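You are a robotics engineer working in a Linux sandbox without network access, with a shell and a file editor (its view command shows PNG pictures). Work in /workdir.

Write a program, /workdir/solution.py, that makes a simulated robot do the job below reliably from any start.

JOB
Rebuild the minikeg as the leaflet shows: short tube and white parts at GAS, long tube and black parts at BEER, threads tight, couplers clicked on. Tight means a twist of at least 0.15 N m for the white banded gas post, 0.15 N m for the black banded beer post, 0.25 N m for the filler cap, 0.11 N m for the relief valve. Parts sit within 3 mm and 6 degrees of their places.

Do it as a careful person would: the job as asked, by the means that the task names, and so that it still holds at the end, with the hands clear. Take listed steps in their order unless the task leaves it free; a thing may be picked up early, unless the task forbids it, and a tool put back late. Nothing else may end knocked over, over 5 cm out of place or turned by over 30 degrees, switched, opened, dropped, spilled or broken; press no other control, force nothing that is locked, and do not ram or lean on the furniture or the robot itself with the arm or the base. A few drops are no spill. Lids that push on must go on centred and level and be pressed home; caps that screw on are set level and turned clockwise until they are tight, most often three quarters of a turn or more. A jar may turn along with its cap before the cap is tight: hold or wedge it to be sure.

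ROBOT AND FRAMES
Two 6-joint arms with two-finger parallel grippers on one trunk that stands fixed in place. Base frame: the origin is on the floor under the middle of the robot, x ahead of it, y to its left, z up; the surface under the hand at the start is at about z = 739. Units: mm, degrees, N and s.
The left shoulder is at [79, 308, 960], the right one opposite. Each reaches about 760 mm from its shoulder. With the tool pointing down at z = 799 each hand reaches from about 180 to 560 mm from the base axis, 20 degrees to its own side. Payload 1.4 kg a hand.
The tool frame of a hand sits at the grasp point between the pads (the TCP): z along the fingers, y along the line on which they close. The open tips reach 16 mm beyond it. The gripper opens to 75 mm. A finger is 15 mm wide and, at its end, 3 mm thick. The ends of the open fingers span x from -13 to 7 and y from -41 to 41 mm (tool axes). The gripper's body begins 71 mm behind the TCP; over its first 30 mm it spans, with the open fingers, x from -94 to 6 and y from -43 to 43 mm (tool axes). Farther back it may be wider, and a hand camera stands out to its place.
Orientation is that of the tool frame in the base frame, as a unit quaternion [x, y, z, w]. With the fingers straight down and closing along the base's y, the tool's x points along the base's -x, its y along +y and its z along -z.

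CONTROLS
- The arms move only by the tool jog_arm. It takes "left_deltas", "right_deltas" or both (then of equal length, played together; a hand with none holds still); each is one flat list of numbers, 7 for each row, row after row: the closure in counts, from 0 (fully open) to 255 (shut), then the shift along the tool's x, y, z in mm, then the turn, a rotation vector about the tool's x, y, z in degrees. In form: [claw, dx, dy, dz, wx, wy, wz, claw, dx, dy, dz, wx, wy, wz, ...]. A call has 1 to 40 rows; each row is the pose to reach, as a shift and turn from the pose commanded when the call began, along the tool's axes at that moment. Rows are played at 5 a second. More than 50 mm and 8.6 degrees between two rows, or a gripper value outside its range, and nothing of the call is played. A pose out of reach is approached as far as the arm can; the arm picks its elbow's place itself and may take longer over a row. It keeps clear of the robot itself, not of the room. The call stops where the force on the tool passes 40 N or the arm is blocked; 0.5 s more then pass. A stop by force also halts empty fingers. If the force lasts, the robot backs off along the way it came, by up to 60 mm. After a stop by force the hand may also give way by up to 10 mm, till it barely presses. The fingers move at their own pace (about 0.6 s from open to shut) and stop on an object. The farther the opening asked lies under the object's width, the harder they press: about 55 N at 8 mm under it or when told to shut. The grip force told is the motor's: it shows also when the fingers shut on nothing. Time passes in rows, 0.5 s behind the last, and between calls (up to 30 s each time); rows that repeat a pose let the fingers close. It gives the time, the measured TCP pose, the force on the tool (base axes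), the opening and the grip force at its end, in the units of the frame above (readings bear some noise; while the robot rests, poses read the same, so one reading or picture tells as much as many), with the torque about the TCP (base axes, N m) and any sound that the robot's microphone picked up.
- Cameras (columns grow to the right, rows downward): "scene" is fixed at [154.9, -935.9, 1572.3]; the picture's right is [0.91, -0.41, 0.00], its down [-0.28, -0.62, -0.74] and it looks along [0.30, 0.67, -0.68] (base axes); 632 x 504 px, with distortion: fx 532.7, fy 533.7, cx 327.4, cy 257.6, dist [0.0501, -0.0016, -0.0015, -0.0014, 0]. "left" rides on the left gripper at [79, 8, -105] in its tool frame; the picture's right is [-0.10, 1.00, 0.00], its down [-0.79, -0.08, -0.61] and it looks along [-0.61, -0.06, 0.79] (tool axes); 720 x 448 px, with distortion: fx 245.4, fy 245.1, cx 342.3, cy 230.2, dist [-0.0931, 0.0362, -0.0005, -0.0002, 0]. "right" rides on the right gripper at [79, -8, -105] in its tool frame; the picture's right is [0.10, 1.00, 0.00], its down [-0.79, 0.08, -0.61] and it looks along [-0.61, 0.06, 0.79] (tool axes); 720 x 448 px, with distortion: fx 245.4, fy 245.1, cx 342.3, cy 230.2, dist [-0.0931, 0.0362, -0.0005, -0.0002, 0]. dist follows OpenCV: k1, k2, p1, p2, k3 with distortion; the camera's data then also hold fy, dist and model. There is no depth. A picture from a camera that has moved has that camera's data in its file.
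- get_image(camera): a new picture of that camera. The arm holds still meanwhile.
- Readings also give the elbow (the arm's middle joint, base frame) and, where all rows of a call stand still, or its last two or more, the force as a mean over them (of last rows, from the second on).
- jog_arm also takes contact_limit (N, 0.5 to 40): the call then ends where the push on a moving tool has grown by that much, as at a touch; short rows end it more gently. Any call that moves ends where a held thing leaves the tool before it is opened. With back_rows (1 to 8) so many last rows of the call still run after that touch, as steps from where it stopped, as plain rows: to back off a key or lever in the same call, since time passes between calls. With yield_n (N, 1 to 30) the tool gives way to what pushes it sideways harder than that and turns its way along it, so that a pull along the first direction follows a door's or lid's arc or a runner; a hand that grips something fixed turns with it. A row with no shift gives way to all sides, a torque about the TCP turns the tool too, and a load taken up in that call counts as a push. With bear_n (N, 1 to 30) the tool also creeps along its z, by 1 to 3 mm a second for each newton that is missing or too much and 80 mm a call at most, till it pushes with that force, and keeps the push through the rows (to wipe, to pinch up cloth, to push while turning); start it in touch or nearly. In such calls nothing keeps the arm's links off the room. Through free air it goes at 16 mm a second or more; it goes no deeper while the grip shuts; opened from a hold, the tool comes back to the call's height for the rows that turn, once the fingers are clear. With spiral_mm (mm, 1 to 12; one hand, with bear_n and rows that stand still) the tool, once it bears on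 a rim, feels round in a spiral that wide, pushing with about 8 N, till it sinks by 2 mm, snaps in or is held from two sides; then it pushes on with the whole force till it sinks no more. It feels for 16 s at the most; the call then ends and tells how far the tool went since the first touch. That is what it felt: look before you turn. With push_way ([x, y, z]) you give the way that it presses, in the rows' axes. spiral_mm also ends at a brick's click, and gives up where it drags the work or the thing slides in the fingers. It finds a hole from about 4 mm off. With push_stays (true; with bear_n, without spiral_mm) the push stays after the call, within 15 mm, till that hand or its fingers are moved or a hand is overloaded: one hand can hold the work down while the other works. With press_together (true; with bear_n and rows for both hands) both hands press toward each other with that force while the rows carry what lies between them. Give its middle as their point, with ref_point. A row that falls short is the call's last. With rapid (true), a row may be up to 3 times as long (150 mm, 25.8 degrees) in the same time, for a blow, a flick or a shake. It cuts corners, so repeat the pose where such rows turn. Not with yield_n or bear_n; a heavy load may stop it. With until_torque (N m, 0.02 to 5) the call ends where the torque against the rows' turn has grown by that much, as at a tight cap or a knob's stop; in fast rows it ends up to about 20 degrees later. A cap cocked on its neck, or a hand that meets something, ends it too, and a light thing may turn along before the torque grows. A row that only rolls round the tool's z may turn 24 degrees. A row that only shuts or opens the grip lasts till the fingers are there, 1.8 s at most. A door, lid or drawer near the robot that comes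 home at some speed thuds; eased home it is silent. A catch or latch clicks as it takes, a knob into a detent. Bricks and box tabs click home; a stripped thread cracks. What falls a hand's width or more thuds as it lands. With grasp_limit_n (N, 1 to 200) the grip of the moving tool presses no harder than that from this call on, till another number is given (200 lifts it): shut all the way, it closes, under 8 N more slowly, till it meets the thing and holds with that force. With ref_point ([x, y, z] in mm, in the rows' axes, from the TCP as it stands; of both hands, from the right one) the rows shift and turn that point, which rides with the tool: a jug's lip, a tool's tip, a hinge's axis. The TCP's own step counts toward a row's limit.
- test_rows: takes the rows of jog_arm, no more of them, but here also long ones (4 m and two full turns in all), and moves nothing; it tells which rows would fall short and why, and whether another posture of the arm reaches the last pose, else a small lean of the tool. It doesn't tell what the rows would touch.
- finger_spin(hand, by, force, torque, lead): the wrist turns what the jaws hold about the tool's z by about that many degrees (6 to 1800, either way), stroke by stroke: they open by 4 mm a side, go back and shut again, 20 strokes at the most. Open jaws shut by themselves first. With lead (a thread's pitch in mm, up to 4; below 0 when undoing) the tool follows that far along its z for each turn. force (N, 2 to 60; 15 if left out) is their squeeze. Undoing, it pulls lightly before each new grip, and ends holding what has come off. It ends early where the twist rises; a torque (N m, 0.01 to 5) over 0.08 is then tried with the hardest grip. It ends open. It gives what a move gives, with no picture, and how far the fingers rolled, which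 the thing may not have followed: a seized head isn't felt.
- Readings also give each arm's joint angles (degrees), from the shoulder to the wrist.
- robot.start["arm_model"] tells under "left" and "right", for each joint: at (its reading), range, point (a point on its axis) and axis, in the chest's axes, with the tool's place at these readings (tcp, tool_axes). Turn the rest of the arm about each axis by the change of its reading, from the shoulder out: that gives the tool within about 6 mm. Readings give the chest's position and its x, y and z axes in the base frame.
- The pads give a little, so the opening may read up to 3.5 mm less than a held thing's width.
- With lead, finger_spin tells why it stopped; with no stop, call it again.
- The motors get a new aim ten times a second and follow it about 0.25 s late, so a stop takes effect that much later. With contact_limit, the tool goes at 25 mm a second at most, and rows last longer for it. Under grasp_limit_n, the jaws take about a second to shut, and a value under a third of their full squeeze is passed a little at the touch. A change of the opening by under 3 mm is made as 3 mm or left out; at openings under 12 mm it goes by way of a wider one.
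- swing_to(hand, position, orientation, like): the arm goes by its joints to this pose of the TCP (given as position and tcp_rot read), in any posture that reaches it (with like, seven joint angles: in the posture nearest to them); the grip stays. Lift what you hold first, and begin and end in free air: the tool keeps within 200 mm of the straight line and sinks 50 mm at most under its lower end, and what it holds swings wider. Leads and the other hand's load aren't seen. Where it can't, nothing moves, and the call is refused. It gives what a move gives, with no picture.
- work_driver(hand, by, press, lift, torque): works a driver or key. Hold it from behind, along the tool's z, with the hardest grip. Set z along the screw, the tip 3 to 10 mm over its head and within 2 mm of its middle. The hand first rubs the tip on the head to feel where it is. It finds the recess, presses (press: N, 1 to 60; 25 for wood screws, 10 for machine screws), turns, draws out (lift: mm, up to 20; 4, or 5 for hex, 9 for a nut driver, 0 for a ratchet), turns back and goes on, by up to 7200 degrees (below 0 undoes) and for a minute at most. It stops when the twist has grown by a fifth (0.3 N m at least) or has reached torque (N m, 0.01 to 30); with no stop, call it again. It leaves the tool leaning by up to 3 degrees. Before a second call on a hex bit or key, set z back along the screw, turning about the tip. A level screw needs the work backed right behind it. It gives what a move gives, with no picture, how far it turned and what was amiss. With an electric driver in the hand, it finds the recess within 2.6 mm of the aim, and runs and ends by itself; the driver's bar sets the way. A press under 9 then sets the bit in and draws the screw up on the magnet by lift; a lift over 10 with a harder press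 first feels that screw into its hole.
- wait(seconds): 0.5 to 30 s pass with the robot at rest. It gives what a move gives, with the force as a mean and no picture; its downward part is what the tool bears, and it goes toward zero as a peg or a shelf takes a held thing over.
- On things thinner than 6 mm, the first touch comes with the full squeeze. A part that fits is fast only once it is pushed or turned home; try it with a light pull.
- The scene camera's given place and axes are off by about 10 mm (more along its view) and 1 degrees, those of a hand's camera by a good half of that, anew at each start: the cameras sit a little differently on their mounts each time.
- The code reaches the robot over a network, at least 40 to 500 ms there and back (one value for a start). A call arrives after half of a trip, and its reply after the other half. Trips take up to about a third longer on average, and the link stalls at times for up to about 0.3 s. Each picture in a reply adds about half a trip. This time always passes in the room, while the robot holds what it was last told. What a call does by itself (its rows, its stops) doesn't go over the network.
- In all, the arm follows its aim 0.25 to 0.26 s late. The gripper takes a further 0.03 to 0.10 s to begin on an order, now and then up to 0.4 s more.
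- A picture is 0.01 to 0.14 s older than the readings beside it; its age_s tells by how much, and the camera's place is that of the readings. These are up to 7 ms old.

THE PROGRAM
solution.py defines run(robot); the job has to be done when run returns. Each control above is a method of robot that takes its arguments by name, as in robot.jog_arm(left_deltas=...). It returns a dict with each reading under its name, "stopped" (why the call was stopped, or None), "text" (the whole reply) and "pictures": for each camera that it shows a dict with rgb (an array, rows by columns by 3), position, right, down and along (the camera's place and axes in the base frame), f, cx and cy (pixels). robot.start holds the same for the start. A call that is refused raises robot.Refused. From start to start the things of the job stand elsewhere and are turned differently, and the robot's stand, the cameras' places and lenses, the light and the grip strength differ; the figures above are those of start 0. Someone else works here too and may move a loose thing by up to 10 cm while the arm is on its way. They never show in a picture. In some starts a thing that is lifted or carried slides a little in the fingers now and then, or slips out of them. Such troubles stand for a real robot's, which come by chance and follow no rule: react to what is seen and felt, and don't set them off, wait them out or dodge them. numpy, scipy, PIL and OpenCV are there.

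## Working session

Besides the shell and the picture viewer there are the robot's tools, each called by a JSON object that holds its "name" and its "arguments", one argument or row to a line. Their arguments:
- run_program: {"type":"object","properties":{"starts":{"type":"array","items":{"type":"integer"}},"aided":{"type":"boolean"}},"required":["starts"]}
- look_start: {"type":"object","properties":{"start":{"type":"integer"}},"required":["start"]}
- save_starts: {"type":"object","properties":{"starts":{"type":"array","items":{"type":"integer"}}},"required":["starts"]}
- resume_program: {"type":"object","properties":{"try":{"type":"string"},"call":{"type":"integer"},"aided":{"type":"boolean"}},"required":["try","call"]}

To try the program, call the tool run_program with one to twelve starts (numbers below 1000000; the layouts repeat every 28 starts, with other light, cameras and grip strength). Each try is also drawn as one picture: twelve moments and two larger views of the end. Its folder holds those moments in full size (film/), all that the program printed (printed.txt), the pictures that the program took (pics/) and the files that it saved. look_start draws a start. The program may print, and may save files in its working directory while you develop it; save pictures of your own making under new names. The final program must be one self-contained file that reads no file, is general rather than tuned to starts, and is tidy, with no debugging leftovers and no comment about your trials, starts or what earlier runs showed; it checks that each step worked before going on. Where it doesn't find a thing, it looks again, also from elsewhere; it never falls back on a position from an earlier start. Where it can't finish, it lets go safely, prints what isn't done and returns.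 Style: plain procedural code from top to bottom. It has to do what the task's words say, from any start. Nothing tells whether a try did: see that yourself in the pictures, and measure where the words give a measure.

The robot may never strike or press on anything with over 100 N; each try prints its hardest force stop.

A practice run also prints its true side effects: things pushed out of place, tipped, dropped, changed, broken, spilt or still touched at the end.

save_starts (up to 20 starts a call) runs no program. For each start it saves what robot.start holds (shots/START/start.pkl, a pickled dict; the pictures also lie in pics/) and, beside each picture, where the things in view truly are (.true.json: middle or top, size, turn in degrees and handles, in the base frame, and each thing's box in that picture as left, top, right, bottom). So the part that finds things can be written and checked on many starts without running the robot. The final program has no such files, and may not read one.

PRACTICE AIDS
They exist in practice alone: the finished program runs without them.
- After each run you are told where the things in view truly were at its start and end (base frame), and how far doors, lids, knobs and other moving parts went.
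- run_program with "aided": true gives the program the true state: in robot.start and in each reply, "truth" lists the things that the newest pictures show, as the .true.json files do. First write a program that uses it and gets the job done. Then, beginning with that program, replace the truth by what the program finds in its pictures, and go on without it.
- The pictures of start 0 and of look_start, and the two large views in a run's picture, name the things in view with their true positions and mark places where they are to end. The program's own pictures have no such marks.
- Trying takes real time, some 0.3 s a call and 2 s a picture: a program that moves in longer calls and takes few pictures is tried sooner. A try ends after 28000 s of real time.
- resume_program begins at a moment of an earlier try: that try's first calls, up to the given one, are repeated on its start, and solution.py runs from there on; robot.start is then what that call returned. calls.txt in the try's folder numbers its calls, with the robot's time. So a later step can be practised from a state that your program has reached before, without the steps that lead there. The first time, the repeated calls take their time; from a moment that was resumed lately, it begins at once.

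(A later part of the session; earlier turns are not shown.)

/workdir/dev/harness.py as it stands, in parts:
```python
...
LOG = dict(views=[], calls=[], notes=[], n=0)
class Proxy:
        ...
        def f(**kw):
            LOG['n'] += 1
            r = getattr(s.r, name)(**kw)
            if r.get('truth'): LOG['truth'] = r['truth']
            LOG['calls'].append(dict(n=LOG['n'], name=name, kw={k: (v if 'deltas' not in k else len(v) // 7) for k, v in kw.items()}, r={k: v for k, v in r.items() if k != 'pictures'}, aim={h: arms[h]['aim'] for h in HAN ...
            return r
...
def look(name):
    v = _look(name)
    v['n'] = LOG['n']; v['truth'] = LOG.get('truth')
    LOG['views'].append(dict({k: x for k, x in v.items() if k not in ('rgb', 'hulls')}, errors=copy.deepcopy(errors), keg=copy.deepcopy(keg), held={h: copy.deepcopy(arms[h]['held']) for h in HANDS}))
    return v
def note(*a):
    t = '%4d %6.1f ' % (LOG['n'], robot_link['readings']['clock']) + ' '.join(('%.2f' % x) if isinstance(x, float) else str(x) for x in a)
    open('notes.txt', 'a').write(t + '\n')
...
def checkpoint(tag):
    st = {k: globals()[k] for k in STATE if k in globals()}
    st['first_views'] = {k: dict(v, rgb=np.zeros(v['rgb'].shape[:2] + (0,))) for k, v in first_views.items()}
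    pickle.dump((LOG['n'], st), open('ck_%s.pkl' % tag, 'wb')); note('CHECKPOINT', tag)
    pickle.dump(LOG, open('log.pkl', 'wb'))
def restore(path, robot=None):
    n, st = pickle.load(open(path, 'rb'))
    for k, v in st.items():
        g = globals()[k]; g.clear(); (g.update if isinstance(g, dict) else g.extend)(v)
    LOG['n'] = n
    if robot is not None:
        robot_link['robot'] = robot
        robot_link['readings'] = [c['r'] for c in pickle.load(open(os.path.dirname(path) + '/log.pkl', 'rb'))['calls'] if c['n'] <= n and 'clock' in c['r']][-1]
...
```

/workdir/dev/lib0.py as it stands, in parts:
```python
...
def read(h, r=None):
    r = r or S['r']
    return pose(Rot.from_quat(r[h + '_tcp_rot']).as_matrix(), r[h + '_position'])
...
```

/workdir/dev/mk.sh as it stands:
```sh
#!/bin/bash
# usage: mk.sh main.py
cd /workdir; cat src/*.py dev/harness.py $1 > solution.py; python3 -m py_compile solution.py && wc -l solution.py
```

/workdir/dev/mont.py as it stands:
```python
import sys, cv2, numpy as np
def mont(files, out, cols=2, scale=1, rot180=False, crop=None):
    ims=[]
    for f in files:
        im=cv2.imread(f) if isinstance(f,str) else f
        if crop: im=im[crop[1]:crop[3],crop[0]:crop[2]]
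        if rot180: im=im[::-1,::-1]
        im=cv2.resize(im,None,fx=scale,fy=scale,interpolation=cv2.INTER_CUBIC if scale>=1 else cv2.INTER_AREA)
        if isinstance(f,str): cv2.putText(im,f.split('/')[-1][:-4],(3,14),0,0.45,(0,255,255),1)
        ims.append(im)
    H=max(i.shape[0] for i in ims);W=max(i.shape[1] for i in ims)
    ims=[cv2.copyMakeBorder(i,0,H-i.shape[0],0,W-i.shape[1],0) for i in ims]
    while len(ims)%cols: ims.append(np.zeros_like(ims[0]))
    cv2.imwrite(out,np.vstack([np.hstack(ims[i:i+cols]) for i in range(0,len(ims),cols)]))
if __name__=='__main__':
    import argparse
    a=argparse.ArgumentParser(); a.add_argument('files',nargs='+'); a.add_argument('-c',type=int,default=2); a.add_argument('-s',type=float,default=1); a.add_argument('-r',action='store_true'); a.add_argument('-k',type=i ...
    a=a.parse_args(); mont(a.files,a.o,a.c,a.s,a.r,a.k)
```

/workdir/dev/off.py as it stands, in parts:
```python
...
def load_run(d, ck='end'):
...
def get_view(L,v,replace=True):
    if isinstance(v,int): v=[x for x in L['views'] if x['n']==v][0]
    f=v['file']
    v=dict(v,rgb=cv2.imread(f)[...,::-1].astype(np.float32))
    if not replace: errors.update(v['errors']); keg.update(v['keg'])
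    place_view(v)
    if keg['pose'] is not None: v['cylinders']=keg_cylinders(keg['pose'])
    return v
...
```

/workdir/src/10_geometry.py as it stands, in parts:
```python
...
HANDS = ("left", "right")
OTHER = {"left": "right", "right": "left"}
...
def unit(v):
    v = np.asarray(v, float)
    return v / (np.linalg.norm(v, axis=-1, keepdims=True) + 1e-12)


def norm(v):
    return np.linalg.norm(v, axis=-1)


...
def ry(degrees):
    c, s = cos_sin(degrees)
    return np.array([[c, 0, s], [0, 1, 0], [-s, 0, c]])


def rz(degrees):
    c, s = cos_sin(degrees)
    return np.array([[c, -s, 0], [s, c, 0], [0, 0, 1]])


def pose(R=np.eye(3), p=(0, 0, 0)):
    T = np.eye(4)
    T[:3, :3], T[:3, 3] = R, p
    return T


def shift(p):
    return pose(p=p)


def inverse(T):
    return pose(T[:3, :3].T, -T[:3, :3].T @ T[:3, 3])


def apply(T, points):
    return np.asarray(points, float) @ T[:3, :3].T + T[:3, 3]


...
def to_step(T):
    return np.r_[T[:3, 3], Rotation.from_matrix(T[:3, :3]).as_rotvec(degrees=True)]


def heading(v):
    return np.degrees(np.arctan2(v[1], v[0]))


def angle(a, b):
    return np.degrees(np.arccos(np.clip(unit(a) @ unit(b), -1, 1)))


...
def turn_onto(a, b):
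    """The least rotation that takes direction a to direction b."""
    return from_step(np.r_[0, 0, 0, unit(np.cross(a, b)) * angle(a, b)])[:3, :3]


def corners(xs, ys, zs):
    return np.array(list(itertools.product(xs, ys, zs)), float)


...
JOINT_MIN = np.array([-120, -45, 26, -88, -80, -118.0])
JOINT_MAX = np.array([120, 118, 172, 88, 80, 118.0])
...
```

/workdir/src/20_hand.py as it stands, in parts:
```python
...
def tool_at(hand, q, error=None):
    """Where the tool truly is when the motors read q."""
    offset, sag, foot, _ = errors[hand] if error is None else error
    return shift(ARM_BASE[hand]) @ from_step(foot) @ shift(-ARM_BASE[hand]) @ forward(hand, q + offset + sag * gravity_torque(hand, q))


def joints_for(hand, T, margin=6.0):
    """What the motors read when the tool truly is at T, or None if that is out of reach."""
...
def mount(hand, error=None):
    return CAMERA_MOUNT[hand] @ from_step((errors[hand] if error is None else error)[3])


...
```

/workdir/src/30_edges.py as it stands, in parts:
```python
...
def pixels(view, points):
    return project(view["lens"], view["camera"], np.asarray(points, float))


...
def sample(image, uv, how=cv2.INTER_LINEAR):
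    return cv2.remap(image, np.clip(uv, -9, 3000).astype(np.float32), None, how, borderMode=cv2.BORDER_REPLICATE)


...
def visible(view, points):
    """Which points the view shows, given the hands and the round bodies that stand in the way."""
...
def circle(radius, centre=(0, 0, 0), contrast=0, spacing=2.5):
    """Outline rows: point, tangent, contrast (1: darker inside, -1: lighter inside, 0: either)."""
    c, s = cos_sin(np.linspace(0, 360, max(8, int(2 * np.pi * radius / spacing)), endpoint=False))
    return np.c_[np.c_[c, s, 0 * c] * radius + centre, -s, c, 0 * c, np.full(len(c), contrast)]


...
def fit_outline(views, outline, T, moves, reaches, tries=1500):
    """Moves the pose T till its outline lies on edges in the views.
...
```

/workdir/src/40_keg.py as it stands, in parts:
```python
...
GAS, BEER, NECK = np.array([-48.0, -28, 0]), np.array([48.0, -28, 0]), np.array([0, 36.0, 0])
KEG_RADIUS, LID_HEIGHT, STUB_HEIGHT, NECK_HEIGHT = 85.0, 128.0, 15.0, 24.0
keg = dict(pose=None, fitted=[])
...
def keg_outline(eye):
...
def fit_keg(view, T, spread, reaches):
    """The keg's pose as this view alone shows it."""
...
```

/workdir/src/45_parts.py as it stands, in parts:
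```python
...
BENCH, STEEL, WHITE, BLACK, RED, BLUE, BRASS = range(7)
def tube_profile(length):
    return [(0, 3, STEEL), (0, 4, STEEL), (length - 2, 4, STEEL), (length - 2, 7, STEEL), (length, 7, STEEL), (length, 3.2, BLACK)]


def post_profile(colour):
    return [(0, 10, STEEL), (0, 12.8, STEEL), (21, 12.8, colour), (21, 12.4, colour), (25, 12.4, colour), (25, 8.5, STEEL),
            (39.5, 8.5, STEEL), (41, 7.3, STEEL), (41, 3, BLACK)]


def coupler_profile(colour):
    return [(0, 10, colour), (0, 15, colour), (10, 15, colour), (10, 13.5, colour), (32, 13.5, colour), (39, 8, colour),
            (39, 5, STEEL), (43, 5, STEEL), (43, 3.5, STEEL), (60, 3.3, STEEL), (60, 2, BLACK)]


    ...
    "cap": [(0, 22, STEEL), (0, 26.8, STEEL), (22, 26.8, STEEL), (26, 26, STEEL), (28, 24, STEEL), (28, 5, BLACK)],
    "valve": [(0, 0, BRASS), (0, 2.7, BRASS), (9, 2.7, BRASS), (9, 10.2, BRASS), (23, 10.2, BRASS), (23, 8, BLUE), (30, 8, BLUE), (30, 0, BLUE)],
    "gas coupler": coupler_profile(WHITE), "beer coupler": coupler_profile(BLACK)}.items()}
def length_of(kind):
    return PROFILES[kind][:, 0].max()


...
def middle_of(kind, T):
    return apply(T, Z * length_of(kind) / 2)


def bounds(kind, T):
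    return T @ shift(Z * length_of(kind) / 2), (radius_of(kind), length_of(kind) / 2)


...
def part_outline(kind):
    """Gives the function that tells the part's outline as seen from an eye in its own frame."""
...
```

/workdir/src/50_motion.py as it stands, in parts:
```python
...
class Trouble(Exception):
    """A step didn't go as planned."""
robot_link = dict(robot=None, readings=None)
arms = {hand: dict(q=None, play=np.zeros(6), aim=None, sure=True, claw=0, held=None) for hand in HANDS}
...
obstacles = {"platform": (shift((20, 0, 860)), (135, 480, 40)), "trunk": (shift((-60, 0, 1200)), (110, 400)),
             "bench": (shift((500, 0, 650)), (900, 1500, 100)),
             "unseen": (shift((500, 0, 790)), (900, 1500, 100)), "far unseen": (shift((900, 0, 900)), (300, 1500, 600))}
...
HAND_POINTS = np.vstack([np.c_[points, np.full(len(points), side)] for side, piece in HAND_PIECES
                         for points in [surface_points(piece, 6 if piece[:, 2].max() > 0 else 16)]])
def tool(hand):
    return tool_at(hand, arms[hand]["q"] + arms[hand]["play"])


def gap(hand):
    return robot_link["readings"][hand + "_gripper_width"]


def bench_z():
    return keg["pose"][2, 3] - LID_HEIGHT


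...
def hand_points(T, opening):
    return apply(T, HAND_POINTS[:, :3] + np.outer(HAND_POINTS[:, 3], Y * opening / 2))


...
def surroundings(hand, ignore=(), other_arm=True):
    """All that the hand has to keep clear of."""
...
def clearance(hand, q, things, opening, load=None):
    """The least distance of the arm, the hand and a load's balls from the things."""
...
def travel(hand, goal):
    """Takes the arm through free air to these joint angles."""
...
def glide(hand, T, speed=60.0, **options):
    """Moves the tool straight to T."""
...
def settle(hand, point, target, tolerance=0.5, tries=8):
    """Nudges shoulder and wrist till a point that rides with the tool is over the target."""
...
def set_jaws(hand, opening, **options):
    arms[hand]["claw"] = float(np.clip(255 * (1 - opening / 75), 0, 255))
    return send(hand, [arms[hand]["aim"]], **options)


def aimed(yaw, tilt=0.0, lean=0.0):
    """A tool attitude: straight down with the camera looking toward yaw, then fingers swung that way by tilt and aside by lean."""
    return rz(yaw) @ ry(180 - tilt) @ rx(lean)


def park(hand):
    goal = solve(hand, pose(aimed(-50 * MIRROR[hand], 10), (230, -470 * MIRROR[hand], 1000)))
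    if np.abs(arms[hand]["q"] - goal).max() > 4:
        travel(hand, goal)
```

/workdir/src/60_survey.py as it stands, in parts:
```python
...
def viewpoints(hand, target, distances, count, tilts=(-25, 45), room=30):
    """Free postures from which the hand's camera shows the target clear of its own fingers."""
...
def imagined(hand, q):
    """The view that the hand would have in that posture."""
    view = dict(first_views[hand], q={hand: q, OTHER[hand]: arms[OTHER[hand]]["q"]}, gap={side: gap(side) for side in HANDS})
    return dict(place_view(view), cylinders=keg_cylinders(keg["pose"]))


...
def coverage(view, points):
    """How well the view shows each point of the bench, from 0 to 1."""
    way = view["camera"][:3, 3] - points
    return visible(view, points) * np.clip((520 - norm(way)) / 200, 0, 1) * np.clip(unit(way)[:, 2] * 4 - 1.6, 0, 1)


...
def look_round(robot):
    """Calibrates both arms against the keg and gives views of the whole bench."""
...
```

View /workdir/tmp/a.png

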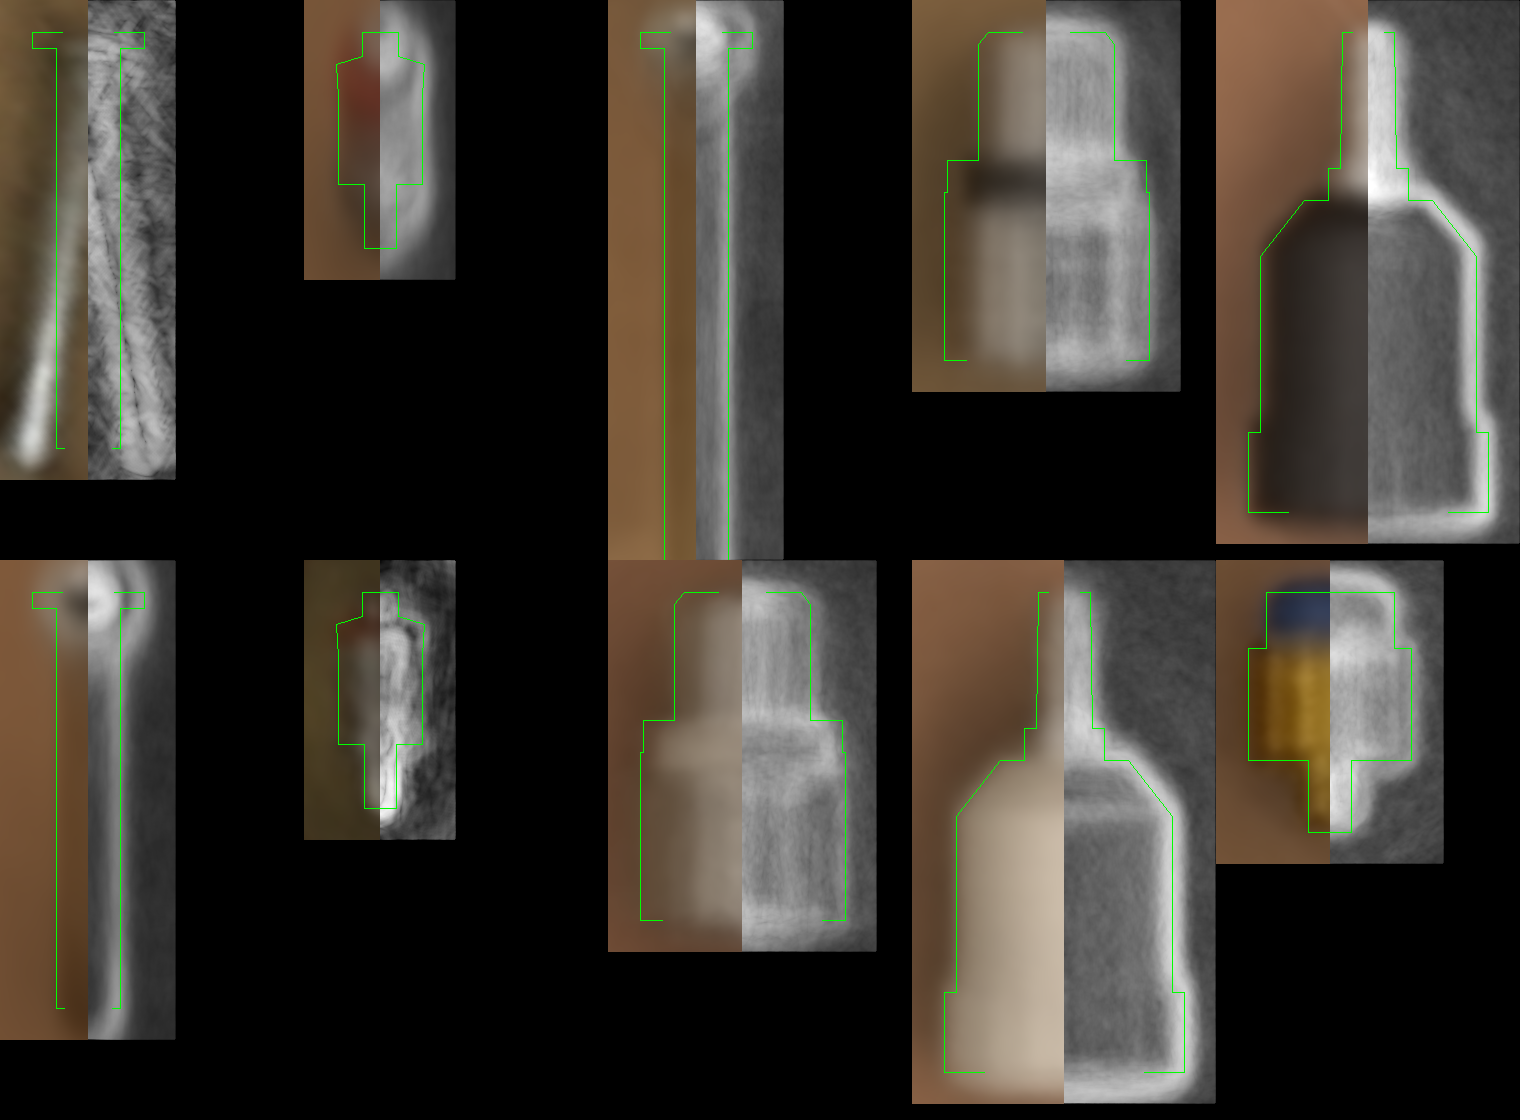

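```bash
cd /workdir && python3 - <<'E'
p='src/45_parts.py'; s=open(p).read()
s=s.replace("(0, 4, STEEL), (length - 2, 4, STEEL)","(0, 3.7, STEEL), (length - 2, 3.7, STEEL)")
s=s.replace("(21, 12.8, colour), (21, 12.4, colour), (25, 12.4, colour)","(20, 12.8, STEEL), (20, 11, colour), (25, 11, colour)")
s=s.replace("(10, 15, colour), (10, 13.5, colour), (32, 13.5, colour)","(12, 15, colour), (12, 13, colour), (32, 13, colour)")
s=s.replace("(9, 10.2, BRASS), (23, 10.2, BRASS), (23, 8, BLUE)","(9, 10.2, BRASS), (24, 10.2, BRASS), (24, 8, BLUE)")
open(p,'w').write(s)
E
cat > src/70_pick.py <<'E'

# ---------------------------------------------------------------- picking up

# Where a part is held: height on the part, how far the fingertips reach below that, the width there, the squeeze in N.
GRIPS = {"short tube": (51, 7, 14, 20), "long tube": (129, 7, 14, 25), "poppet": (17, 6, 11, 15), "gas post": (14, 7, 25.5, 30),
         "beer post": (14, 7, 25.5, 30), "ring": (5, 4, 54.6, 3), "cap": (15, 8, 53.6, 30), "valve": (20, 6.5, 20.4, 25),
         "gas coupler": (25, 7, 26, 40), "beer coupler": (25, 7, 26, 40)}
parts = {}


def put_down_on_map(name, kind, T):
    parts[name] = dict(kind=kind, pose=T)
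    obstacles[name] = bounds(kind, T)


def upright(T):
    return abs(T[2, 2]) > 0.7


def plain(T):
    """The same place for a round part, with its y axis level."""
    return pose(rz(heading(T[:3, 2])) @ ry(angle(T[:3, 2], Z)), T[:3, 3])


def grips_on(kind, T, slant):
    """Ways to hold a part that rests at T, with the tool at this slant to its axis: the tool's pose and the part's pose in the tool."""
    height, depth = GRIPS[kind][:2]
    spot = apply(T, Z * height)
    depth = min(depth, max(spot[2] - bench_z() - 1.5, 3.5))
    for turn in range(0, 360, 15):
        part = plain(T) @ pose(rz(turn))
        R = part[:3, :3] @ aimed(0, slant)
        if R[2, 2] < -0.4 and abs(R[2, 1]) < 0.3:
            down = -unit(R[2] * [1, 0, 1])
            aside = 7.5 * np.clip(down[0] / 0.7, -1, 1)
            pad = np.array([aside - 3.3, 0, 16.3]) - (depth - (7.5 - abs(aside)) * abs(down[0])) * down
            place = pose(R, spot - R @ pad)
            yield place, inverse(place) @ part


def awkwardness(hand, T, things, opening, rise):
    """How ill a tool pose suits for work, and the way straight up from it; infinite if it can't be used."""
    q, above = joints_for(hand, T), joints_for(hand, shift(Z * rise) @ T)
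    if q is None or above is None:
        return np.inf
    points = hand_points(T, opening)
    over_bench = points[HAND_POINTS[:, 2] < -30, 2].min() - bench_z()
    if over_bench < 8:
        return np.inf
    room = min(clearance(hand, q, things, opening), clearance(hand, above, things, opening))
    if room < 2:
        return np.inf
    slack = np.minimum(np.minimum(q, above) - JOINT_MIN, JOINT_MAX - np.maximum(q, above))
    return 12 / room + 15 / over_bench + (8 / slack).sum() + 4 * abs(T[2, 1])


def postures(hand, kind, grip, goal, name):
    """Tool poses that hold the part at the goal, each with its awkwardness, best first."""
    things, found = surroundings(hand, ("bench", name), False), []
    for turn in range(0, 360, 15):
        T = plain(goal) @ pose(rz(turn)) @ inverse(grip)
        if T[2, 2] < -0.2 and abs(T[2, 1]) < 0.3:
            found.append((awkwardness(hand, T, things, GRIPS[kind][2] + 10, 50), T))
    return sorted([entry for entry in found if entry[0] < np.inf], key=lambda entry: entry[0])


def plan_move(name, start, goal):
    """The best hand and grip to take a part from start to goal without letting go, or None."""
    kind, best = parts[name]["kind"], None
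    for hand in HANDS:
        things = surroundings(hand, ("bench", name), False)
        for slant in (0, 15, -15, 30, -30, 42, -42, 50, -50, 60, -60, 75, -75, 90, -90, 110, -110, 130, -130):
            cost = abs(slant) / 25 * (upright(start) + upright(goal))
            if best and cost > best["cost"]:
                continue
            picks = [(awkwardness(hand, T, things, GRIPS[kind][2] + 14, 45), T, grip) for T, grip in grips_on(kind, start, slant)]
            effort, T, grip = min(picks, key=lambda pick: pick[0], default=(np.inf, None, None))
            if cost + effort < (best["cost"] if best else np.inf):
                for more, _ in postures(hand, kind, grip, goal, name)[:1]:
                    if not best or cost + effort + more < best["cost"]:
                        best = dict(cost=cost + effort + more, hand=hand, slant=slant, tool=T)
    return best


def fit_part(views, kind, T, spread, reaches):
    """Fits a part's pose; spread gives its freedom along the base's axes in mm and round them in degrees."""
    centre = shift(Z * length_of(kind) / 2)
    outline = part_outline(kind)

    def centred(eye):
        return outline(apply(centre, eye)) - np.r_[centre[:3, 3], np.zeros(4)]
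    moves = np.diag(spread) @ np.kron(np.eye(2), T[:3, :3]) * [1, 1, 1, 1, 1, 0]
    fit = fit_outline(views, centred, T @ centre, moves, reaches)
    return dict(fit, pose=fit["pose"] @ inverse(centre))


def move_to(hand, T):
    q = joints_for(hand, T, 3)
    if q is None:
        raise Trouble("out of reach for the %s arm" % hand)
    travel(hand, q)


def pick_up(name, plan):
    hand, kind = plan["hand"], parts[name]["kind"]
    height, _, width, squeeze = GRIPS[kind]
    park(OTHER[hand])
    set_jaws(hand, 75)
    above = shift(Z * 45) @ plan["tool"]
    things, views = surroundings(hand), []
    sides = [joints_for(hand, shift(Z * up) @ above @ shift(Y * side)) for side in (80, -80, 40, -40) for up in (20, 60)]
    for q in [q for q in sides if q is not None and clearance(hand, q, things, 75) > 15][:1]:
        travel(hand, q)
        views.append(look(hand))
    set_jaws(hand, min(75, width + 30))
    move_to(hand, above)
    views.append(look(hand))
    fit = fit_part(views, kind, parts[name]["pose"], [3, 3, 2, 1, 1, 4], (10, 4, 2))
    note("pick fit", name, fit["match"], fit["points"], fit["moved"])
    put_down_on_map(name, kind, fit["pose"])
    T, grip = max(grips_on(kind, fit["pose"], plan["slant"]), key=lambda way: np.trace(way[0][:3, :3].T @ above[:3, :3]))
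    set_jaws(hand, width + 14)
    glide(hand, shift(Z * 4) @ T)
    glide(hand, T, 20)
    pad = apply(grip, Z * height)
    settle(hand, pad, apply(T, pad), 1.0, 4)
    note("at grasp", to_step(inverse(T) @ tool(hand)))
    set_jaws(hand, 0, grasp_limit_n=squeeze)
    note("width", gap(hand), robot_link["readings"][hand + "_grip_force"])
    grip = inverse(tool(hand)) @ T @ grip
    arms[hand]["held"] = dict(name=name, kind=kind, grip=shift(-Y * apply(grip, Z * height)) @ grip)
    del obstacles[name]
    reply = glide(hand, shift(Z * 45) @ T, 50)
    note("lifted", gap(hand), reply["stopped"])
E
cat > src/80_place.py <<'E'

# ---------------------------------------------------------------- lining up over the keg

def on_keg(place, height):
    return keg["pose"] @ shift(place + Z * height)


def anchored(view):
    """The view with its camera put where the keg in its own picture says it is."""
    fit = fit_keg(view, keg["pose"], [1.5, 1.5, 1.5, 0.3, 0.3, 0.5], (5, 2, 1.5))
    note("  anchor", view["name"], fit["match"], fit["points"], to_step(inverse(keg["pose"]) @ fit["pose"]))
    return dict(view, camera=keg["pose"] @ inverse(fit["pose"]) @ view["camera"])


def watch(hand, points):
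    """Takes the hand to where its camera shows these points over the keg from aside, together with the lid."""
    target = points.mean(0)
    lid = apply(keg["pose"], keg_outline(None)[::4, :3])
    sight = unit((tool(OTHER[hand]) @ mount(OTHER[hand]))[:3, 3] - target)

    def merit(q):
        view = imagined(hand, q)
        way = view["camera"][:3, 3] - target
        return (visible(view, points).mean() ** 2 * visible(view, lid).mean() * norm(np.cross(unit(way), sight))
                * norm(unit(way)[:2]) / norm(way))
    choices = viewpoints(hand, target, (130, 280), 120, (0, 65), 22)
    if not choices:
        raise Trouble("no place to watch from")
    travel(hand, max(choices, key=merit))


def measure_held(hand, spread, reaches):
    held = arms[hand]["held"]
    views = [anchored(look(side)) for side in HANDS]
    fit = fit_part(views, held["kind"], tool(hand) @ held["grip"], spread, reaches)
    note("held fit", fit["match"], fit["points"], fit["moved"] * spread)
    held["grip"] = inverse(tool(hand)) @ fit["pose"]
    return fit["pose"]


def holding_at(hand, goal):
    """The tool pose nearest to the present one that has the held part at the goal."""
    part = tool(hand) @ arms[hand]["held"]["grip"]
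    return pose(turn_onto(part[:3, 2], goal[:3, 2]) @ part[:3, :3], goal[:3, 3]) @ inverse(arms[hand]["held"]["grip"])


def line_up(hand, place, mouth):
    held = arms[hand]["held"]
    T = postures(hand, held["kind"], held["grip"], on_keg(place, mouth), held["name"])[0][1]
    move_to(hand, shift(Z * 40) @ T)
    glide(hand, shift(Z * 12) @ T)
    watch(OTHER[hand], apply(on_keg(place, mouth), corners((-8, 8), (-8, 8), (0, 10, 25))))
    measure_held(hand, [2, 2, 2, 3, 3, 3], (12, 4, 2))
    goal = on_keg(place, mouth + 4)
    glide(hand, holding_at(hand, goal), 20)
    note("settle", settle(hand, held["grip"][:3, 3], goal[:3, 3], 0.8))
    part = measure_held(hand, [0.7, 0.7, 0.7, 1, 1, 1], (3, 1.5))
    note("settle", settle(hand, held["grip"][:3, 3], goal[:3, 3], 0.4))
E
cat >> dev/harness.py <<'E'
KIND={'short gas tube':'short tube','long beer tube':'long tube','poppet valve':'poppet','white banded gas post':'gas post','black banded beer post':'beer post','sealing ring':'ring','filler cap':'cap','relief valve':'valve','gas coupler':'gas coupler','beer coupler':'beer coupler'}
def truth_frame(th):
    k=[t for t in th if t['name']=='minikeg'][0]
    return inverse(pose(rz(k['yaw']),np.array(k['centre'])+[0,0,LID_HEIGHT-76]))
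def map_from_truth(views):
    th={}
    for c in LOG['calls']:
        for t in c['r'].get('truth') or []: th[t['name'],tuple(np.round(np.array(t['centre'])/8)) if 'poppet' in t['name'] else 0]=t
    th=list(th.values()); F=keg['pose']@truth_frame(th)
    for t in th:
        if t['name'] in KIND:
            k=KIND[t['name']]; mk=lambda yaw: F@pose(rz(yaw)@ry(t['tilt']),t['centre'])@shift(-Z*length_of(k)/2)
            T=mk(t['yaw'])
            if t['tilt']>45 and k in ('valve','poppet','short tube'):
                vs=sorted(views,key=lambda v:-coverage(v,middle_of(k,T)+corners((-20,20),(-20,20),[0])).min())[:4]
                T=max([fit_part(vs,k,mk(y),[1.5,1.5,1,1,1,6],(4,2)) for y in range(0,360,15)],key=lambda f:f['match'])['pose']
            put_down_on_map(k+('2' if k in parts else ''),k,T)
        elif t['name']!='minikeg': obstacles[t['name']]=(F@pose(rz(t['yaw']),t['centre']),np.array(t['size'])/2)
    del obstacles['unseen'],obstacles['far unseen']
    obstacles['bench']=(shift((500,0,bench_z()-100)),(900,1500,100))
def tell(*kinds):
    th=LOG['truth']
    if not [t for t in th if t['name']=='minikeg']: return note('no keg in truth')
    F=truth_frame(th)
    for t in th:
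        if KIND.get(t['name']) in kinds: note('TRUTH',t['name'],apply(F,t['centre'])-Z*length_of(KIND[t['name']])/2,'tilt',t['tilt'],'yaw',t['yaw'])
        if t['name']=='minikeg' and 'keg' in kinds: note('TRUTH keg',t['centre'],t['yaw'])
def where(hand,place,tag=''):
    P=inverse(on_keg(place,0))@tool(hand)@arms[hand]['held']['grip']; r=robot_link['readings']
    note(tag,'tip',P[:3,3],'axis',np.degrees(P[:2,2]),'F',r[hand+'_force'],'w',gap(hand),r['stopped'],[l for l in r['text'].split('\n') if 'sound' in l.lower()])
E
cat > dev/m2.py <<'E'
def main(robot):
    map_from_truth(look_round(robot)); checkpoint('survey')
    for name,place,mouth,depth in (('short tube',GAS,16,38),('long tube',BEER,16,116),('poppet',GAS,18,6),('poppet2',BEER,18,6)):
        plan=plan_move(name,parts[name]['pose'],on_keg(place,mouth)); hand=plan['hand']; kind=parts[name]['kind']
        note('PLAN',name,hand,plan['slant'],plan['cost'])
        pick_up(name,plan); checkpoint('held '+name)
        line_up(hand,place,mouth); where(hand,place); tell(kind)
        checkpoint('lined '+name)
        for d in (3,6,12,depth):
            if d<=depth: glide(hand,holding_at(hand,on_keg(place,mouth-d)),15 if d<15 else 40); where(hand,place,d)
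        look(hand); look(OTHER[hand]); tell(kind)
        set_jaws(hand,GRIPS[kind][2]+12); arms[hand]['held']=None
        glide(hand,shift(Z*40)@tool(hand)); look(hand); look(OTHER[hand]); tell(kind,'keg')
        keg['fitted'].append((place,7,18 if 'tube' in name else 37))
        checkpoint('done '+name)
E
dev/mk.sh dev/m2.py
```

```text
1266 solution.py
```

{"name": "run_program", "arguments": {
  "starts": [5,8],
  "aided": true
}}

```text
start 5: the program ran to its end; ended at 290 s after 211 calls; force stops 0; side effects: none; picture: runs/013_start5/film.png
truly, at the start (base frame, mm): minikeg middle [380.0, 2.0, 823.0], turned 90.0 degrees; short gas tube middle [454.0, 134.0, 773.0], turned 111.0 degrees; poppet valve middle [263.0, 358.0, 761.0], turned -27.0 degrees; long beer tube middle [476.0, 338.0, 818.0], turned -81.0 degrees; poppet valve middle [503.0, 182.0, 761.0], turned -93.0 degrees; sealing ring middle [398.0, -270.0, 751.0], turned 54.0 degrees; white banded gas post middle [558.0, 210.0, 760.0], turned -2.0 degrees; gas coupler middle [445.0, -184.0, 761.0], turned -5.0 degrees; black banded beer post middle [294.0, 132.0, 760.0], turned 149.0 degrees; beer coupler middle [593.0, -337.0, 761.0], turned 33.0 degrees; filler cap middle [571.0, -37.0, 761.0], turned -42.0 degrees; relief valve middle [580.0, 38.0, 758.0], turned -159.0 degrees; parts block middle [392.0, 265.0, 756.0], turned -85.0 degrees; tube rack middle [482.0, 307.0, 765.0], turned -81.0 degrees
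truly, at the end (base frame, mm): minikeg middle [380.0, 2.0, 823.0], turned 90.0 degrees; short gas tube middle [409.0, -46.0, 867.0], turned 75.0 degrees; poppet valve middle [404.0, -46.0, 901.0], turned -141.0 degrees; long beer tube middle [408.0, 50.0, 828.0], turned -96.0 degrees; poppet valve middle [407.0, 50.0, 900.0], turned -146.0 degrees; sealing ring middle [398.0, -270.0, 751.0], turned 54.0 degrees; white banded gas post middle [558.0, 210.0, 760.0], turned -2.0 degrees; gas coupler middle [445.0, -184.0, 761.0], turned -5.0 degrees; black banded beer post middle [294.0, 132.0, 760.0], turned 149.0 degrees; beer coupler middle [593.0, -337.0, 761.0], turned 33.0 degrees; filler cap middle [571.0, -37.0, 761.0], turned -42.0 degrees; relief valve middle [580.0, 38.0, 758.0], turned -159.0 degrees; parts block middle [392.0, 265.0, 756.0], turned -85.0 degrees; tube rack middle [482.0, 307.0, 765.0], turned -81.0 degrees
cpu 22 real 338 calls 211

start 8: the program ran to its end; ended at 303 s after 200 calls; force stops 0; side effects: none; picture: runs/013_start8/film.png
truly, at the start (base frame, mm): minikeg middle [388.0, -68.0, 814.0], turned -90.0 degrees; short gas tube middle [504.0, 126.0, 764.0], turned -141.0 degrees; poppet valve middle [411.0, 168.0, 752.0], turned -67.0 degrees; long beer tube middle [468.0, 285.0, 809.0], turned -85.0 degrees; poppet valve middle [463.0, 63.0, 752.0], turned 142.0 degrees; sealing ring middle [222.0, -229.0, 742.0], turned 130.0 degrees; white banded gas post middle [200.0, 62.0, 751.0], turned -29.0 degrees; gas coupler middle [478.0, -232.0, 752.0], turned -24.0 degrees; black banded beer post middle [320.0, 346.0, 751.0], turned 81.0 degrees; beer coupler middle [331.0, -453.0, 752.0], turned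 -55.0 degrees; filler cap middle [327.0, -301.0, 752.0], turned -42.0 degrees; relief valve middle [518.0, 62.0, 748.0], turned 154.0 degrees; parts block middle [365.0, 223.0, 747.0], turned -95.0 degrees; tube rack middle [471.0, 253.0, 756.0], turned -85.0 degrees; leaflet middle [622.0, -394.0, 871.0], turned -96.0 degrees
truly, at the end (base frame, mm): minikeg middle [388.0, -68.0, 814.0], turned -90.0 degrees; short gas tube middle [361.0, -20.0, 858.0], turned -136.0 degrees; poppet valve middle [370.0, -33.0, 878.0], turned -179.0 degrees; long beer tube middle [360.0, -116.0, 819.0], turned -139.0 degrees; poppet valve middle [360.0, -116.0, 891.0], turned 125.0 degrees; sealing ring middle [222.0, -229.0, 742.0], turned 130.0 degrees; white banded gas post middle [200.0, 62.0, 751.0], turned -29.0 degrees; gas coupler middle [478.0, -232.0, 752.0], turned -24.0 degrees; black banded beer post middle [320.0, 346.0, 751.0], turned 81.0 degrees; beer coupler middle [331.0, -453.0, 752.0], turned -55.0 degrees; filler cap middle [327.0, -301.0, 752.0], turned -42.0 degrees; relief valve middle [518.0, 62.0, 748.0], turned 154.0 degrees; leaflet middle [622.0, -394.0, 871.0], turned -96.0 degrees; parts block middle [365.0, 223.0, 747.0], turned -95.0 degrees; tube rack middle [471.0, 253.0, 756.0], turned -85.0 degrees
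cpu 38 real 369 calls 200
```

```bash
cd /workdir && grep -v "CHECKP\|anchor" runs/013_start5/notes.txt | cut -c1-150; grep anchor runs/013_start5/notes.txt | head -8;  grep -v "CHECKP\|anchor" runs/013_start8/notes.txt | grep -A15 "PLAN poppet " | cut -c1-150
```

```text
  65   87.2 PLAN short tube left 30 3.70
  72   97.3 pick fit short tube 0.55 279 [ 0.35 -0.27 -0.71 -0.43 -0.4   0.  ]
  78  105.1 at grasp [-1.39  0.39 -0.12 -0.07 -0.35  0.27]
  79  107.1 width 11.90 18.80
  80  109.2 lifted 11.90 None
  85  119.9 held fit 0.74 200 [ 0.15  1.42  1.14  1.2  -0.22 -0.01]
  86  121.8 settle 0.37
  88  121.8 held fit 0.74 198 [-0.97 -0.89  0.66 -0.87 -0.88 -0.  ]
  92  126.3 settle 0.16
  92  126.3  tip [ 0.14  0.08 20.27] axis [0.66 1.33] F [1.6, -2.3, 0.2] w 11.90 None []
  92  126.3 TRUTH short gas tube [-47. -28.  22.] tilt 1 yaw 113.00
  93  127.9 3 tip [-1.09  0.14 13.32] axis [0.13 0.15] F [-5.1, 3.7, -3.3] w 11.90 None []
  94  129.4 6 tip [-0.45  0.23  9.83] axis [0.09 0.11] F [1.6, -2.1, 1.1] w 11.90 None []
  95  131.2 12 tip [-0.41  0.42  3.08] axis [0.13 0.14] F [1.9, -3.2, 2.4] w 11.90 None []
  96  133.0 38 tip [ -0.65   0.71 -21.65] axis [0.08 0.17] F [1.5, 0.6, 2.4] w 11.90 None []
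  98  133.0 TRUTH short gas tube [-48. -29. -20.] tilt 0 yaw 113.00
 102  136.3 TRUTH keg [380.0, 2.0, 823.0] 90.00
 102  136.3 TRUTH short gas tube [-48. -29. -34.] tilt 0 yaw 113.00
 102  136.3 PLAN long tube left 30 3.53
 109  148.6 pick fit long tube 0.59 511 [0.96 0.42 0.08 0.27 0.17 0.  ]
 113  155.0 at grasp [-0.58  0.13 -1.27  0.1  -0.2  -0.01]
 114  157.0 width 12.50 23.60
 115  159.1 lifted 12.50 None
 120  168.5 held fit 0.77 462 [ 1.59 -0.3  -1.1  -0.68 -1.71 -0.  ]
 123  172.6 settle 0.63
 125  172.6 held fit 0.76 461 [-0.57 -1.07 -0.34  0.04 -0.   -0.  ]
 133  181.3 settle 0.47
 133  181.3  tip [ 0.47  0.04 20.39] axis [-0.48  0.29] F [-0.4, -0.2, -1.3] w 11.90 None []
 133  181.3 TRUTH long beer tube [ 49. -28.  23.] tilt 1 yaw -96.00
 134  183.0 3 tip [-0.3   0.54 11.29] axis [-0.19 -0.09] F [4.0, -4.5, 3.0] w 11.90 None []
 135  184.4 6 tip [-0.08  0.76  7.76] axis [-0.25 -0.21] F [4.8, -4.7, 3.2] w 11.90 None []
 136  185.8 12 tip [0.02 0.74 4.88] axis [-0.15 -0.07] F [3.5, -3.7, 2.0] w 11.90 None []
 137  189.8 116 tip [  -0.26   -0.25 -100.45] axis [-0.06 -0.  ] F [0.7, -0.1, 2.0] w 11.90 None []
 139  189.8 TRUTH long beer tube [ 48. -29. -98.] tilt 0 yaw -96.00
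 143  193.0 TRUTH keg [380.0, 2.0, 823.0] 90.00
 143  193.0 TRUTH long beer tube [  48.  -29. -112.] tilt 0 yaw -96.00
 143  193.0 PLAN poppet left 30 5.18
 150  205.2 pick fit poppet 0.51 223 [ 1.16  1.19 -0.46  0.9   0.99  0.  ]
 154  211.4 at grasp [ 0.48  0.78  0.59 -0.28 -0.07 -0.26]
 155  213.2 width 10.10 13.70
 156  215.3 lifted 10.10 None
 161  227.1 held fit 0.58 119 [ 0.45  0.12 -0.52 -2.97 -4.84 -0.  ]
 162  229.1 settle 0.65
 164  229.1 held fit 0.57 115 [-0.33  0.17  0.53 -0.36  0.44 -0.  ]
 172  237.7 settle 0.04
 172  237.7  tip [-0.02  0.03 22.3 ] axis [ 0.34 -0.63] F [-2.5, 1.5, -0.5] w 10.10 None []
 172  237.7 TRUTH poppet valve [-48.  -29.   25.5] tilt 6 yaw -165.00
 172  237.7 TRUTH poppet valve [ 180.  -123.  -127.5] tilt 0 yaw -93.00
 173  239.3 3 tip [ 0.75 -0.54 12.51] axis [ 0.01 -0.09] F [2.2, -2.4, 1.0] w 10.10 None []
 174  240.6 6 tip [ 0.68 -0.37 11.71] axis [-0.08 -0.03] F [2.7, -1.9, 0.8] w 10.10 None []
 175  241.8 6 tip [ 0.15  0.06 11.73] axis [-0.07 -0.02] F [2.7, -1.0, 0.4] w 10.10 None []
 177  241.8 TRUTH poppet valve [-48.  -29.   15.5] tilt 6 yaw -165.00
 177  241.8 TRUTH poppet valve [ 180.  -123.  -127.5] tilt 0 yaw -93.00
 181  245.0 TRUTH keg [380.0, 2.0, 823.0] 90.00
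 181  245.0 TRUTH poppet valve [-48.  -24.   12.5] tilt 24 yaw -141.00
 181  245.0 TRUTH poppet valve [ 180.  -123.  -127.5] tilt 0 yaw -93.00
 181  245.0 PLAN poppet2 left 15 4.50
 188  257.0 pick fit poppet2 0.61 216 [ 0.78  0.31 -0.83 -0.81 -1.09  0.  ]
 192  263.8 at grasp [-0.76 -0.81 -1.78  0.1  -0.08  0.12]
 193  265.4 width 9.90 12.60
 194  267.6 lifted 9.90 None
 199  278.6 held fit 0.65 124 [-0.15  0.97  1.47 -0.57 -0.51 -0.  ]
 200  280.9 settle 0.34
 202  280.9 held fit 0.64 124 [-0.23  0.05 -0.38 -0.98 -0.26 -0.  ]
 202  280.9 settle 0.28
 202  280.9  tip [-0.22 -0.17 22.83] axis [1.23 0.42] F [0.2, 0.4, 2.5] w 9.90 None []
 202  280.9 TRUTH poppet valve [-48.  -24.   12.5] tilt 24 yaw -141.00
 202  280.9 TRUTH poppet valve [ 48.  -28.   24.5] tilt 1 yaw -147.00
 203  283.1 3 tip [-0.06  0.18 14.06] axis [ 0.2  -0.27] F [-4.2, 4.0, -1.6] w 9.90 None []
 204  284.6 6 tip [-0.37 -0.07 11.96] axis [-0.08  0.12] F [2.9, -0.9, 1.6] w 9.90 None []
 205  285.9 6 tip [ 0.54  0.78 11.92] axis [-0.18 -0.13] F [-1.4, 3.1, -1.2] w 9.90 None []
 207  285.9 TRUTH poppet valve [-48.  -24.   12.5] tilt 24 yaw -141.00
 207  285.9 TRUTH poppet valve [ 48.  -27.   13.5] tilt 3 yaw -147.00
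 211  289.1 TRUTH keg [380.0, 2.0, 823.0] 90.00
 211  289.1 TRUTH poppet valve [-48.  -24.   12.5] tilt 24 yaw -141.00
 211  289.1 TRUTH poppet valve [ 48.  -27.   11.5] tilt 0 yaw -146.00
  84  119.9   anchor left 0.69 223 [ 0.05  0.53  0.17 -0.01 -0.06  0.04]
  85  119.9   anchor right 0.78 284 [-0.06  0.85  0.49  0.08  0.21  0.07]
  87  121.8   anchor left 0.69 218 [ 1.26  0.03  0.07  0.06 -0.09  0.15]
  88  121.8   anchor right 0.78 284 [-0.03  0.94  0.49  0.08  0.22  0.11]
 119  168.5   anchor left 0.78 278 [-0.24 -0.96 -0.41  0.05 -0.22  0.09]
 120  168.5   anchor right 0.75 292 [ 0.31  1.19  0.54 -0.09 -0.02  0.07]
 124  172.6   anchor left 0.75 281 [ 0.56 -1.69 -0.2   0.14 -0.17  0.14]
 125  172.6   anchor right 0.76 292 [-0.14  1.27  0.67 -0.07  0.07  0.14]
 133  193.4 PLAN poppet left 15 4.57
 140  207.4 pick fit poppet 0.55 220 [-0.31  0.24 -1.03  0.07 -0.52  0.  ]
 144  213.6 at grasp [-0.82 -0.13 -0.07  0.22 -0.29  0.01]
 145  215.5 width 9.80 29.80
 146  217.6 lifted 9.80 None
 151  230.4 held fit 0.63 107 [-0.84 -0.79  0.56 -3.22 -0.52 -0.01]
 153  233.8 settle 0.32
 155  233.8 held fit 0.53 102 [ 0.57  0.77  0.13 -0.26  1.06 -0.01]
 158  237.8 settle 0.37
 158  237.8  tip [ 0.34  0.14 21.79] axis [-0.63  1.52] F [1.7, -0.5, 0.3] w 9.80 None []
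 158  237.8 TRUTH poppet valve [-47.  -26.   22.5] tilt 3 yaw -119.00
 158  237.8 TRUTH poppet valve [-131.    75.  -127.5] tilt 0 yaw 142.00
 159  239.4 3 tip [-0.31  0.98 16.52] axis [-0.07 -0.27] F [5.1, -5.7, 3.5] w 9.80 None []
 160  241.1 6 tip [-0.06  0.87 16.11] axis [-0.14 -0.18] F [-1.0, 1.5, 3.8] w 9.80 None []
 161  242.6 6 tip [-0.11  0.92 16.11] axis [-0.13 -0.18] F [0.0, 0.7, 3.4] w 9.80 None []
 163  242.6 TRUTH poppet valve [-48.  -25.   17.5] tilt 3 yaw -119.00
```

```bash
cd /workdir && cat >> dev/off.py <<'E'
def note(*a): pass
def outline_pts(v,kind,T):
    P=apply(T,part_outline(kind)(apply(inverse(T),v['camera'][:3,3]))[:,:3]); return P[visible(v,P)]
def zoom(v,c,mm=30,px=320,sets=(),up=Z,gamma=1):
    """virtual camera looking at c"""
    e=v['camera'][:3,3]; f=unit(c-e); r=unit(np.cross(f,up)); d=np.cross(f,r)
    g=np.linspace(-mm,mm,px); P=c+g[None,:,None]*r+g[:,None,None]*d
    im=sample(v['rgb'],pixels(v,P),cv2.INTER_CUBIC)[...,::-1]
    im=(255*(np.clip(im,0,255)/255)**gamma).astype(np.uint8).copy()
    for Q,col in zip(sets,[(0,255,0),(0,0,255),(255,255,0),(255,0,255)]*9):
        w=np.asarray(Q).reshape(-1,3)-e; w=w*(norm(c-e)/(w@f))[:,None]
        for a,b in np.clip((np.c_[w@r,w@d]+mm)/(2*mm)*(px-1),-9,9999): cv2.circle(im,(int(round(a)),int(round(b))),1 if px/mm>7 else 0,col,-1)
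    cv2.putText(im,str(v.get('n','')),(2,12),0,.45,(0,255,255),1)
    return im
E
cat > dev/v1.py <<'E'
exec(open('/workdir/dev/off.py').read())
ims=[]
for a in sys.argv[2:]:
    d,ns=a.split(':'); L=load_run(d)
    for n in map(int,ns.split(',')):
        vs=[anchored(get_view(L,m,False)) for m in (n-1,n)]
        h=[h for h in HANDS if vs[0]['held'][h]][0]; H=vs[0]['held'][h]; k=H['kind']
        f=fit_part(vs,k,tool_at(h,vs[0]['q'][h])@H['grip'],[2,2,2,3,3,3],(8,4,2)); T=f['pose']
        P=inverse(keg['pose'])@T; print(d,n,k,round(f['match'],2),P[:3,3],np.degrees(P[:2,2]))
        for v in vs: ims+=[zoom(v,middle_of(k,T),float(sys.argv[1]),320),zoom(v,middle_of(k,T),float(sys.argv[1]),320,[outline_pts(v,k,T)])]
mont(ims,'tmp/a.png',4)
E
OMP_NUM_THREADS=1 python3 dev/v1.py 24 013_start5:164,202 013_start8:155
```

```text
013_start5 164 poppet 0.53 [-47.15 -26.5   24.09] [2.01 0.36]
013_start5 202 poppet 0.66 [ 47.69 -28.12  23.  ] [1.91 0.77]
013_start8 155 poppet 0.58 [-47.29 -26.23  22.65] [-2.61  0.05]
```

View /workdir/tmp/a.png

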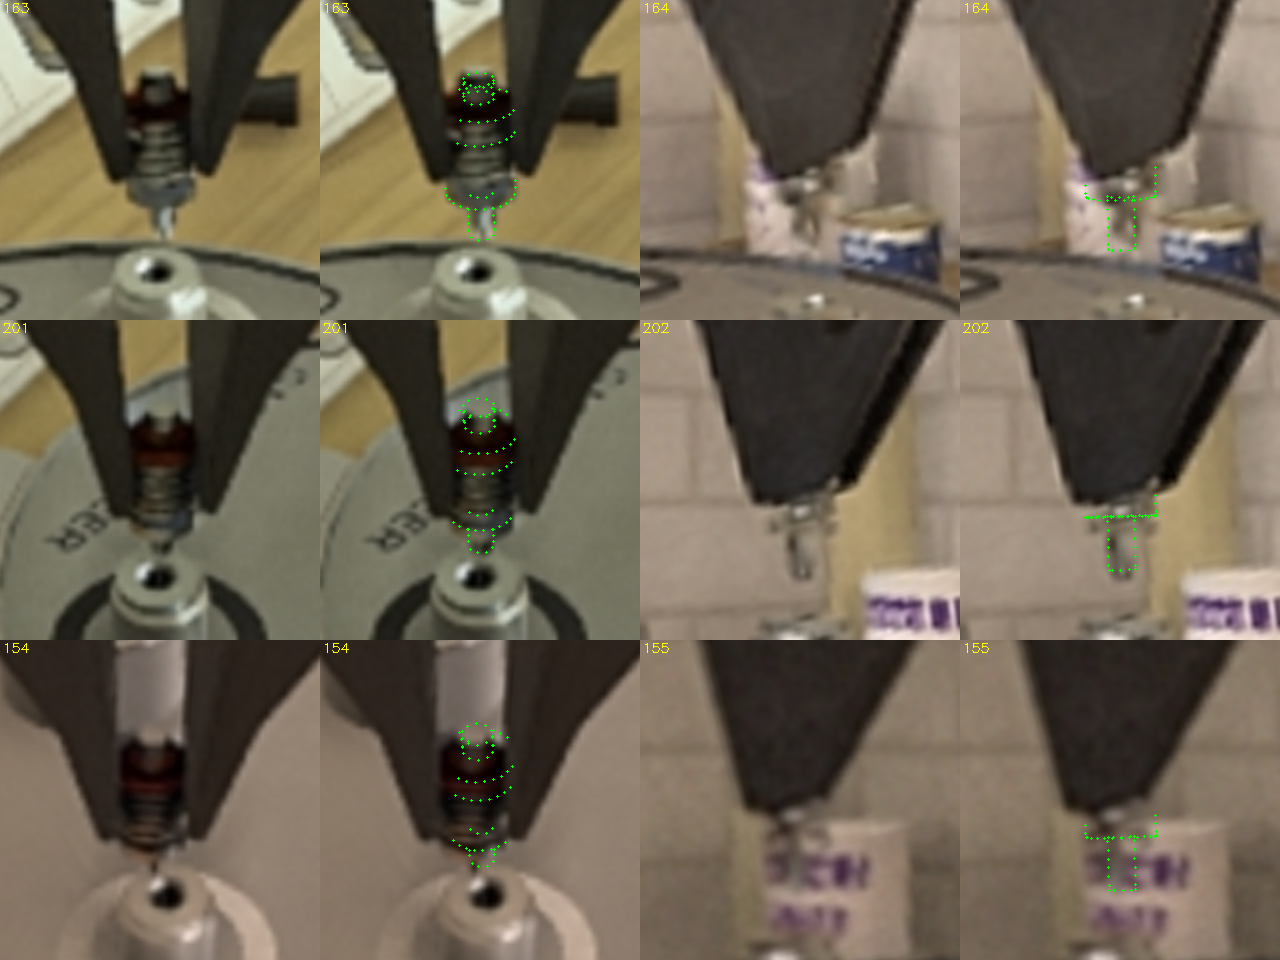

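```bash
cd /workdir && cat > dev/m3.py <<'E'
def main(robot):
    restore('/workdir/runs/013_start5/ck_survey.pkl',robot)
    T={n:(middle_of(p['kind'],p['pose']) if n!='long tube' else apply(p['pose'],Z*120),p['pose'][:3,2]) for n,p in parts.items()}
    T['stub']=(on_keg(BEER,10)[:3,3],Z); T['neck']=(on_keg(NECK,15)[:3,3],Z)
    for hand in HANDS:
        park(OTHER[hand])
        for n,(c,ax) in T.items():
            if (c[1]>-20)!=(hand=='left'): continue
            qs=viewpoints(hand,c,(55,110),80,(25,75),8)
            def way(q): return (tool_at(hand,q)@mount(hand))[:3,3]-c
            qs.sort(key=lambda q:norm(way(q))+100*abs(unit(way(q))@ax))
            for q in qs[:2]:
                try: travel(hand,q)
                except Trouble as e: note(e); continue
                look(hand); note('SHOT',n,norm(way(q)),angle(way(q),ax))
E
dev/mk.sh dev/m3.py
```

```text
1266 solution.py
```

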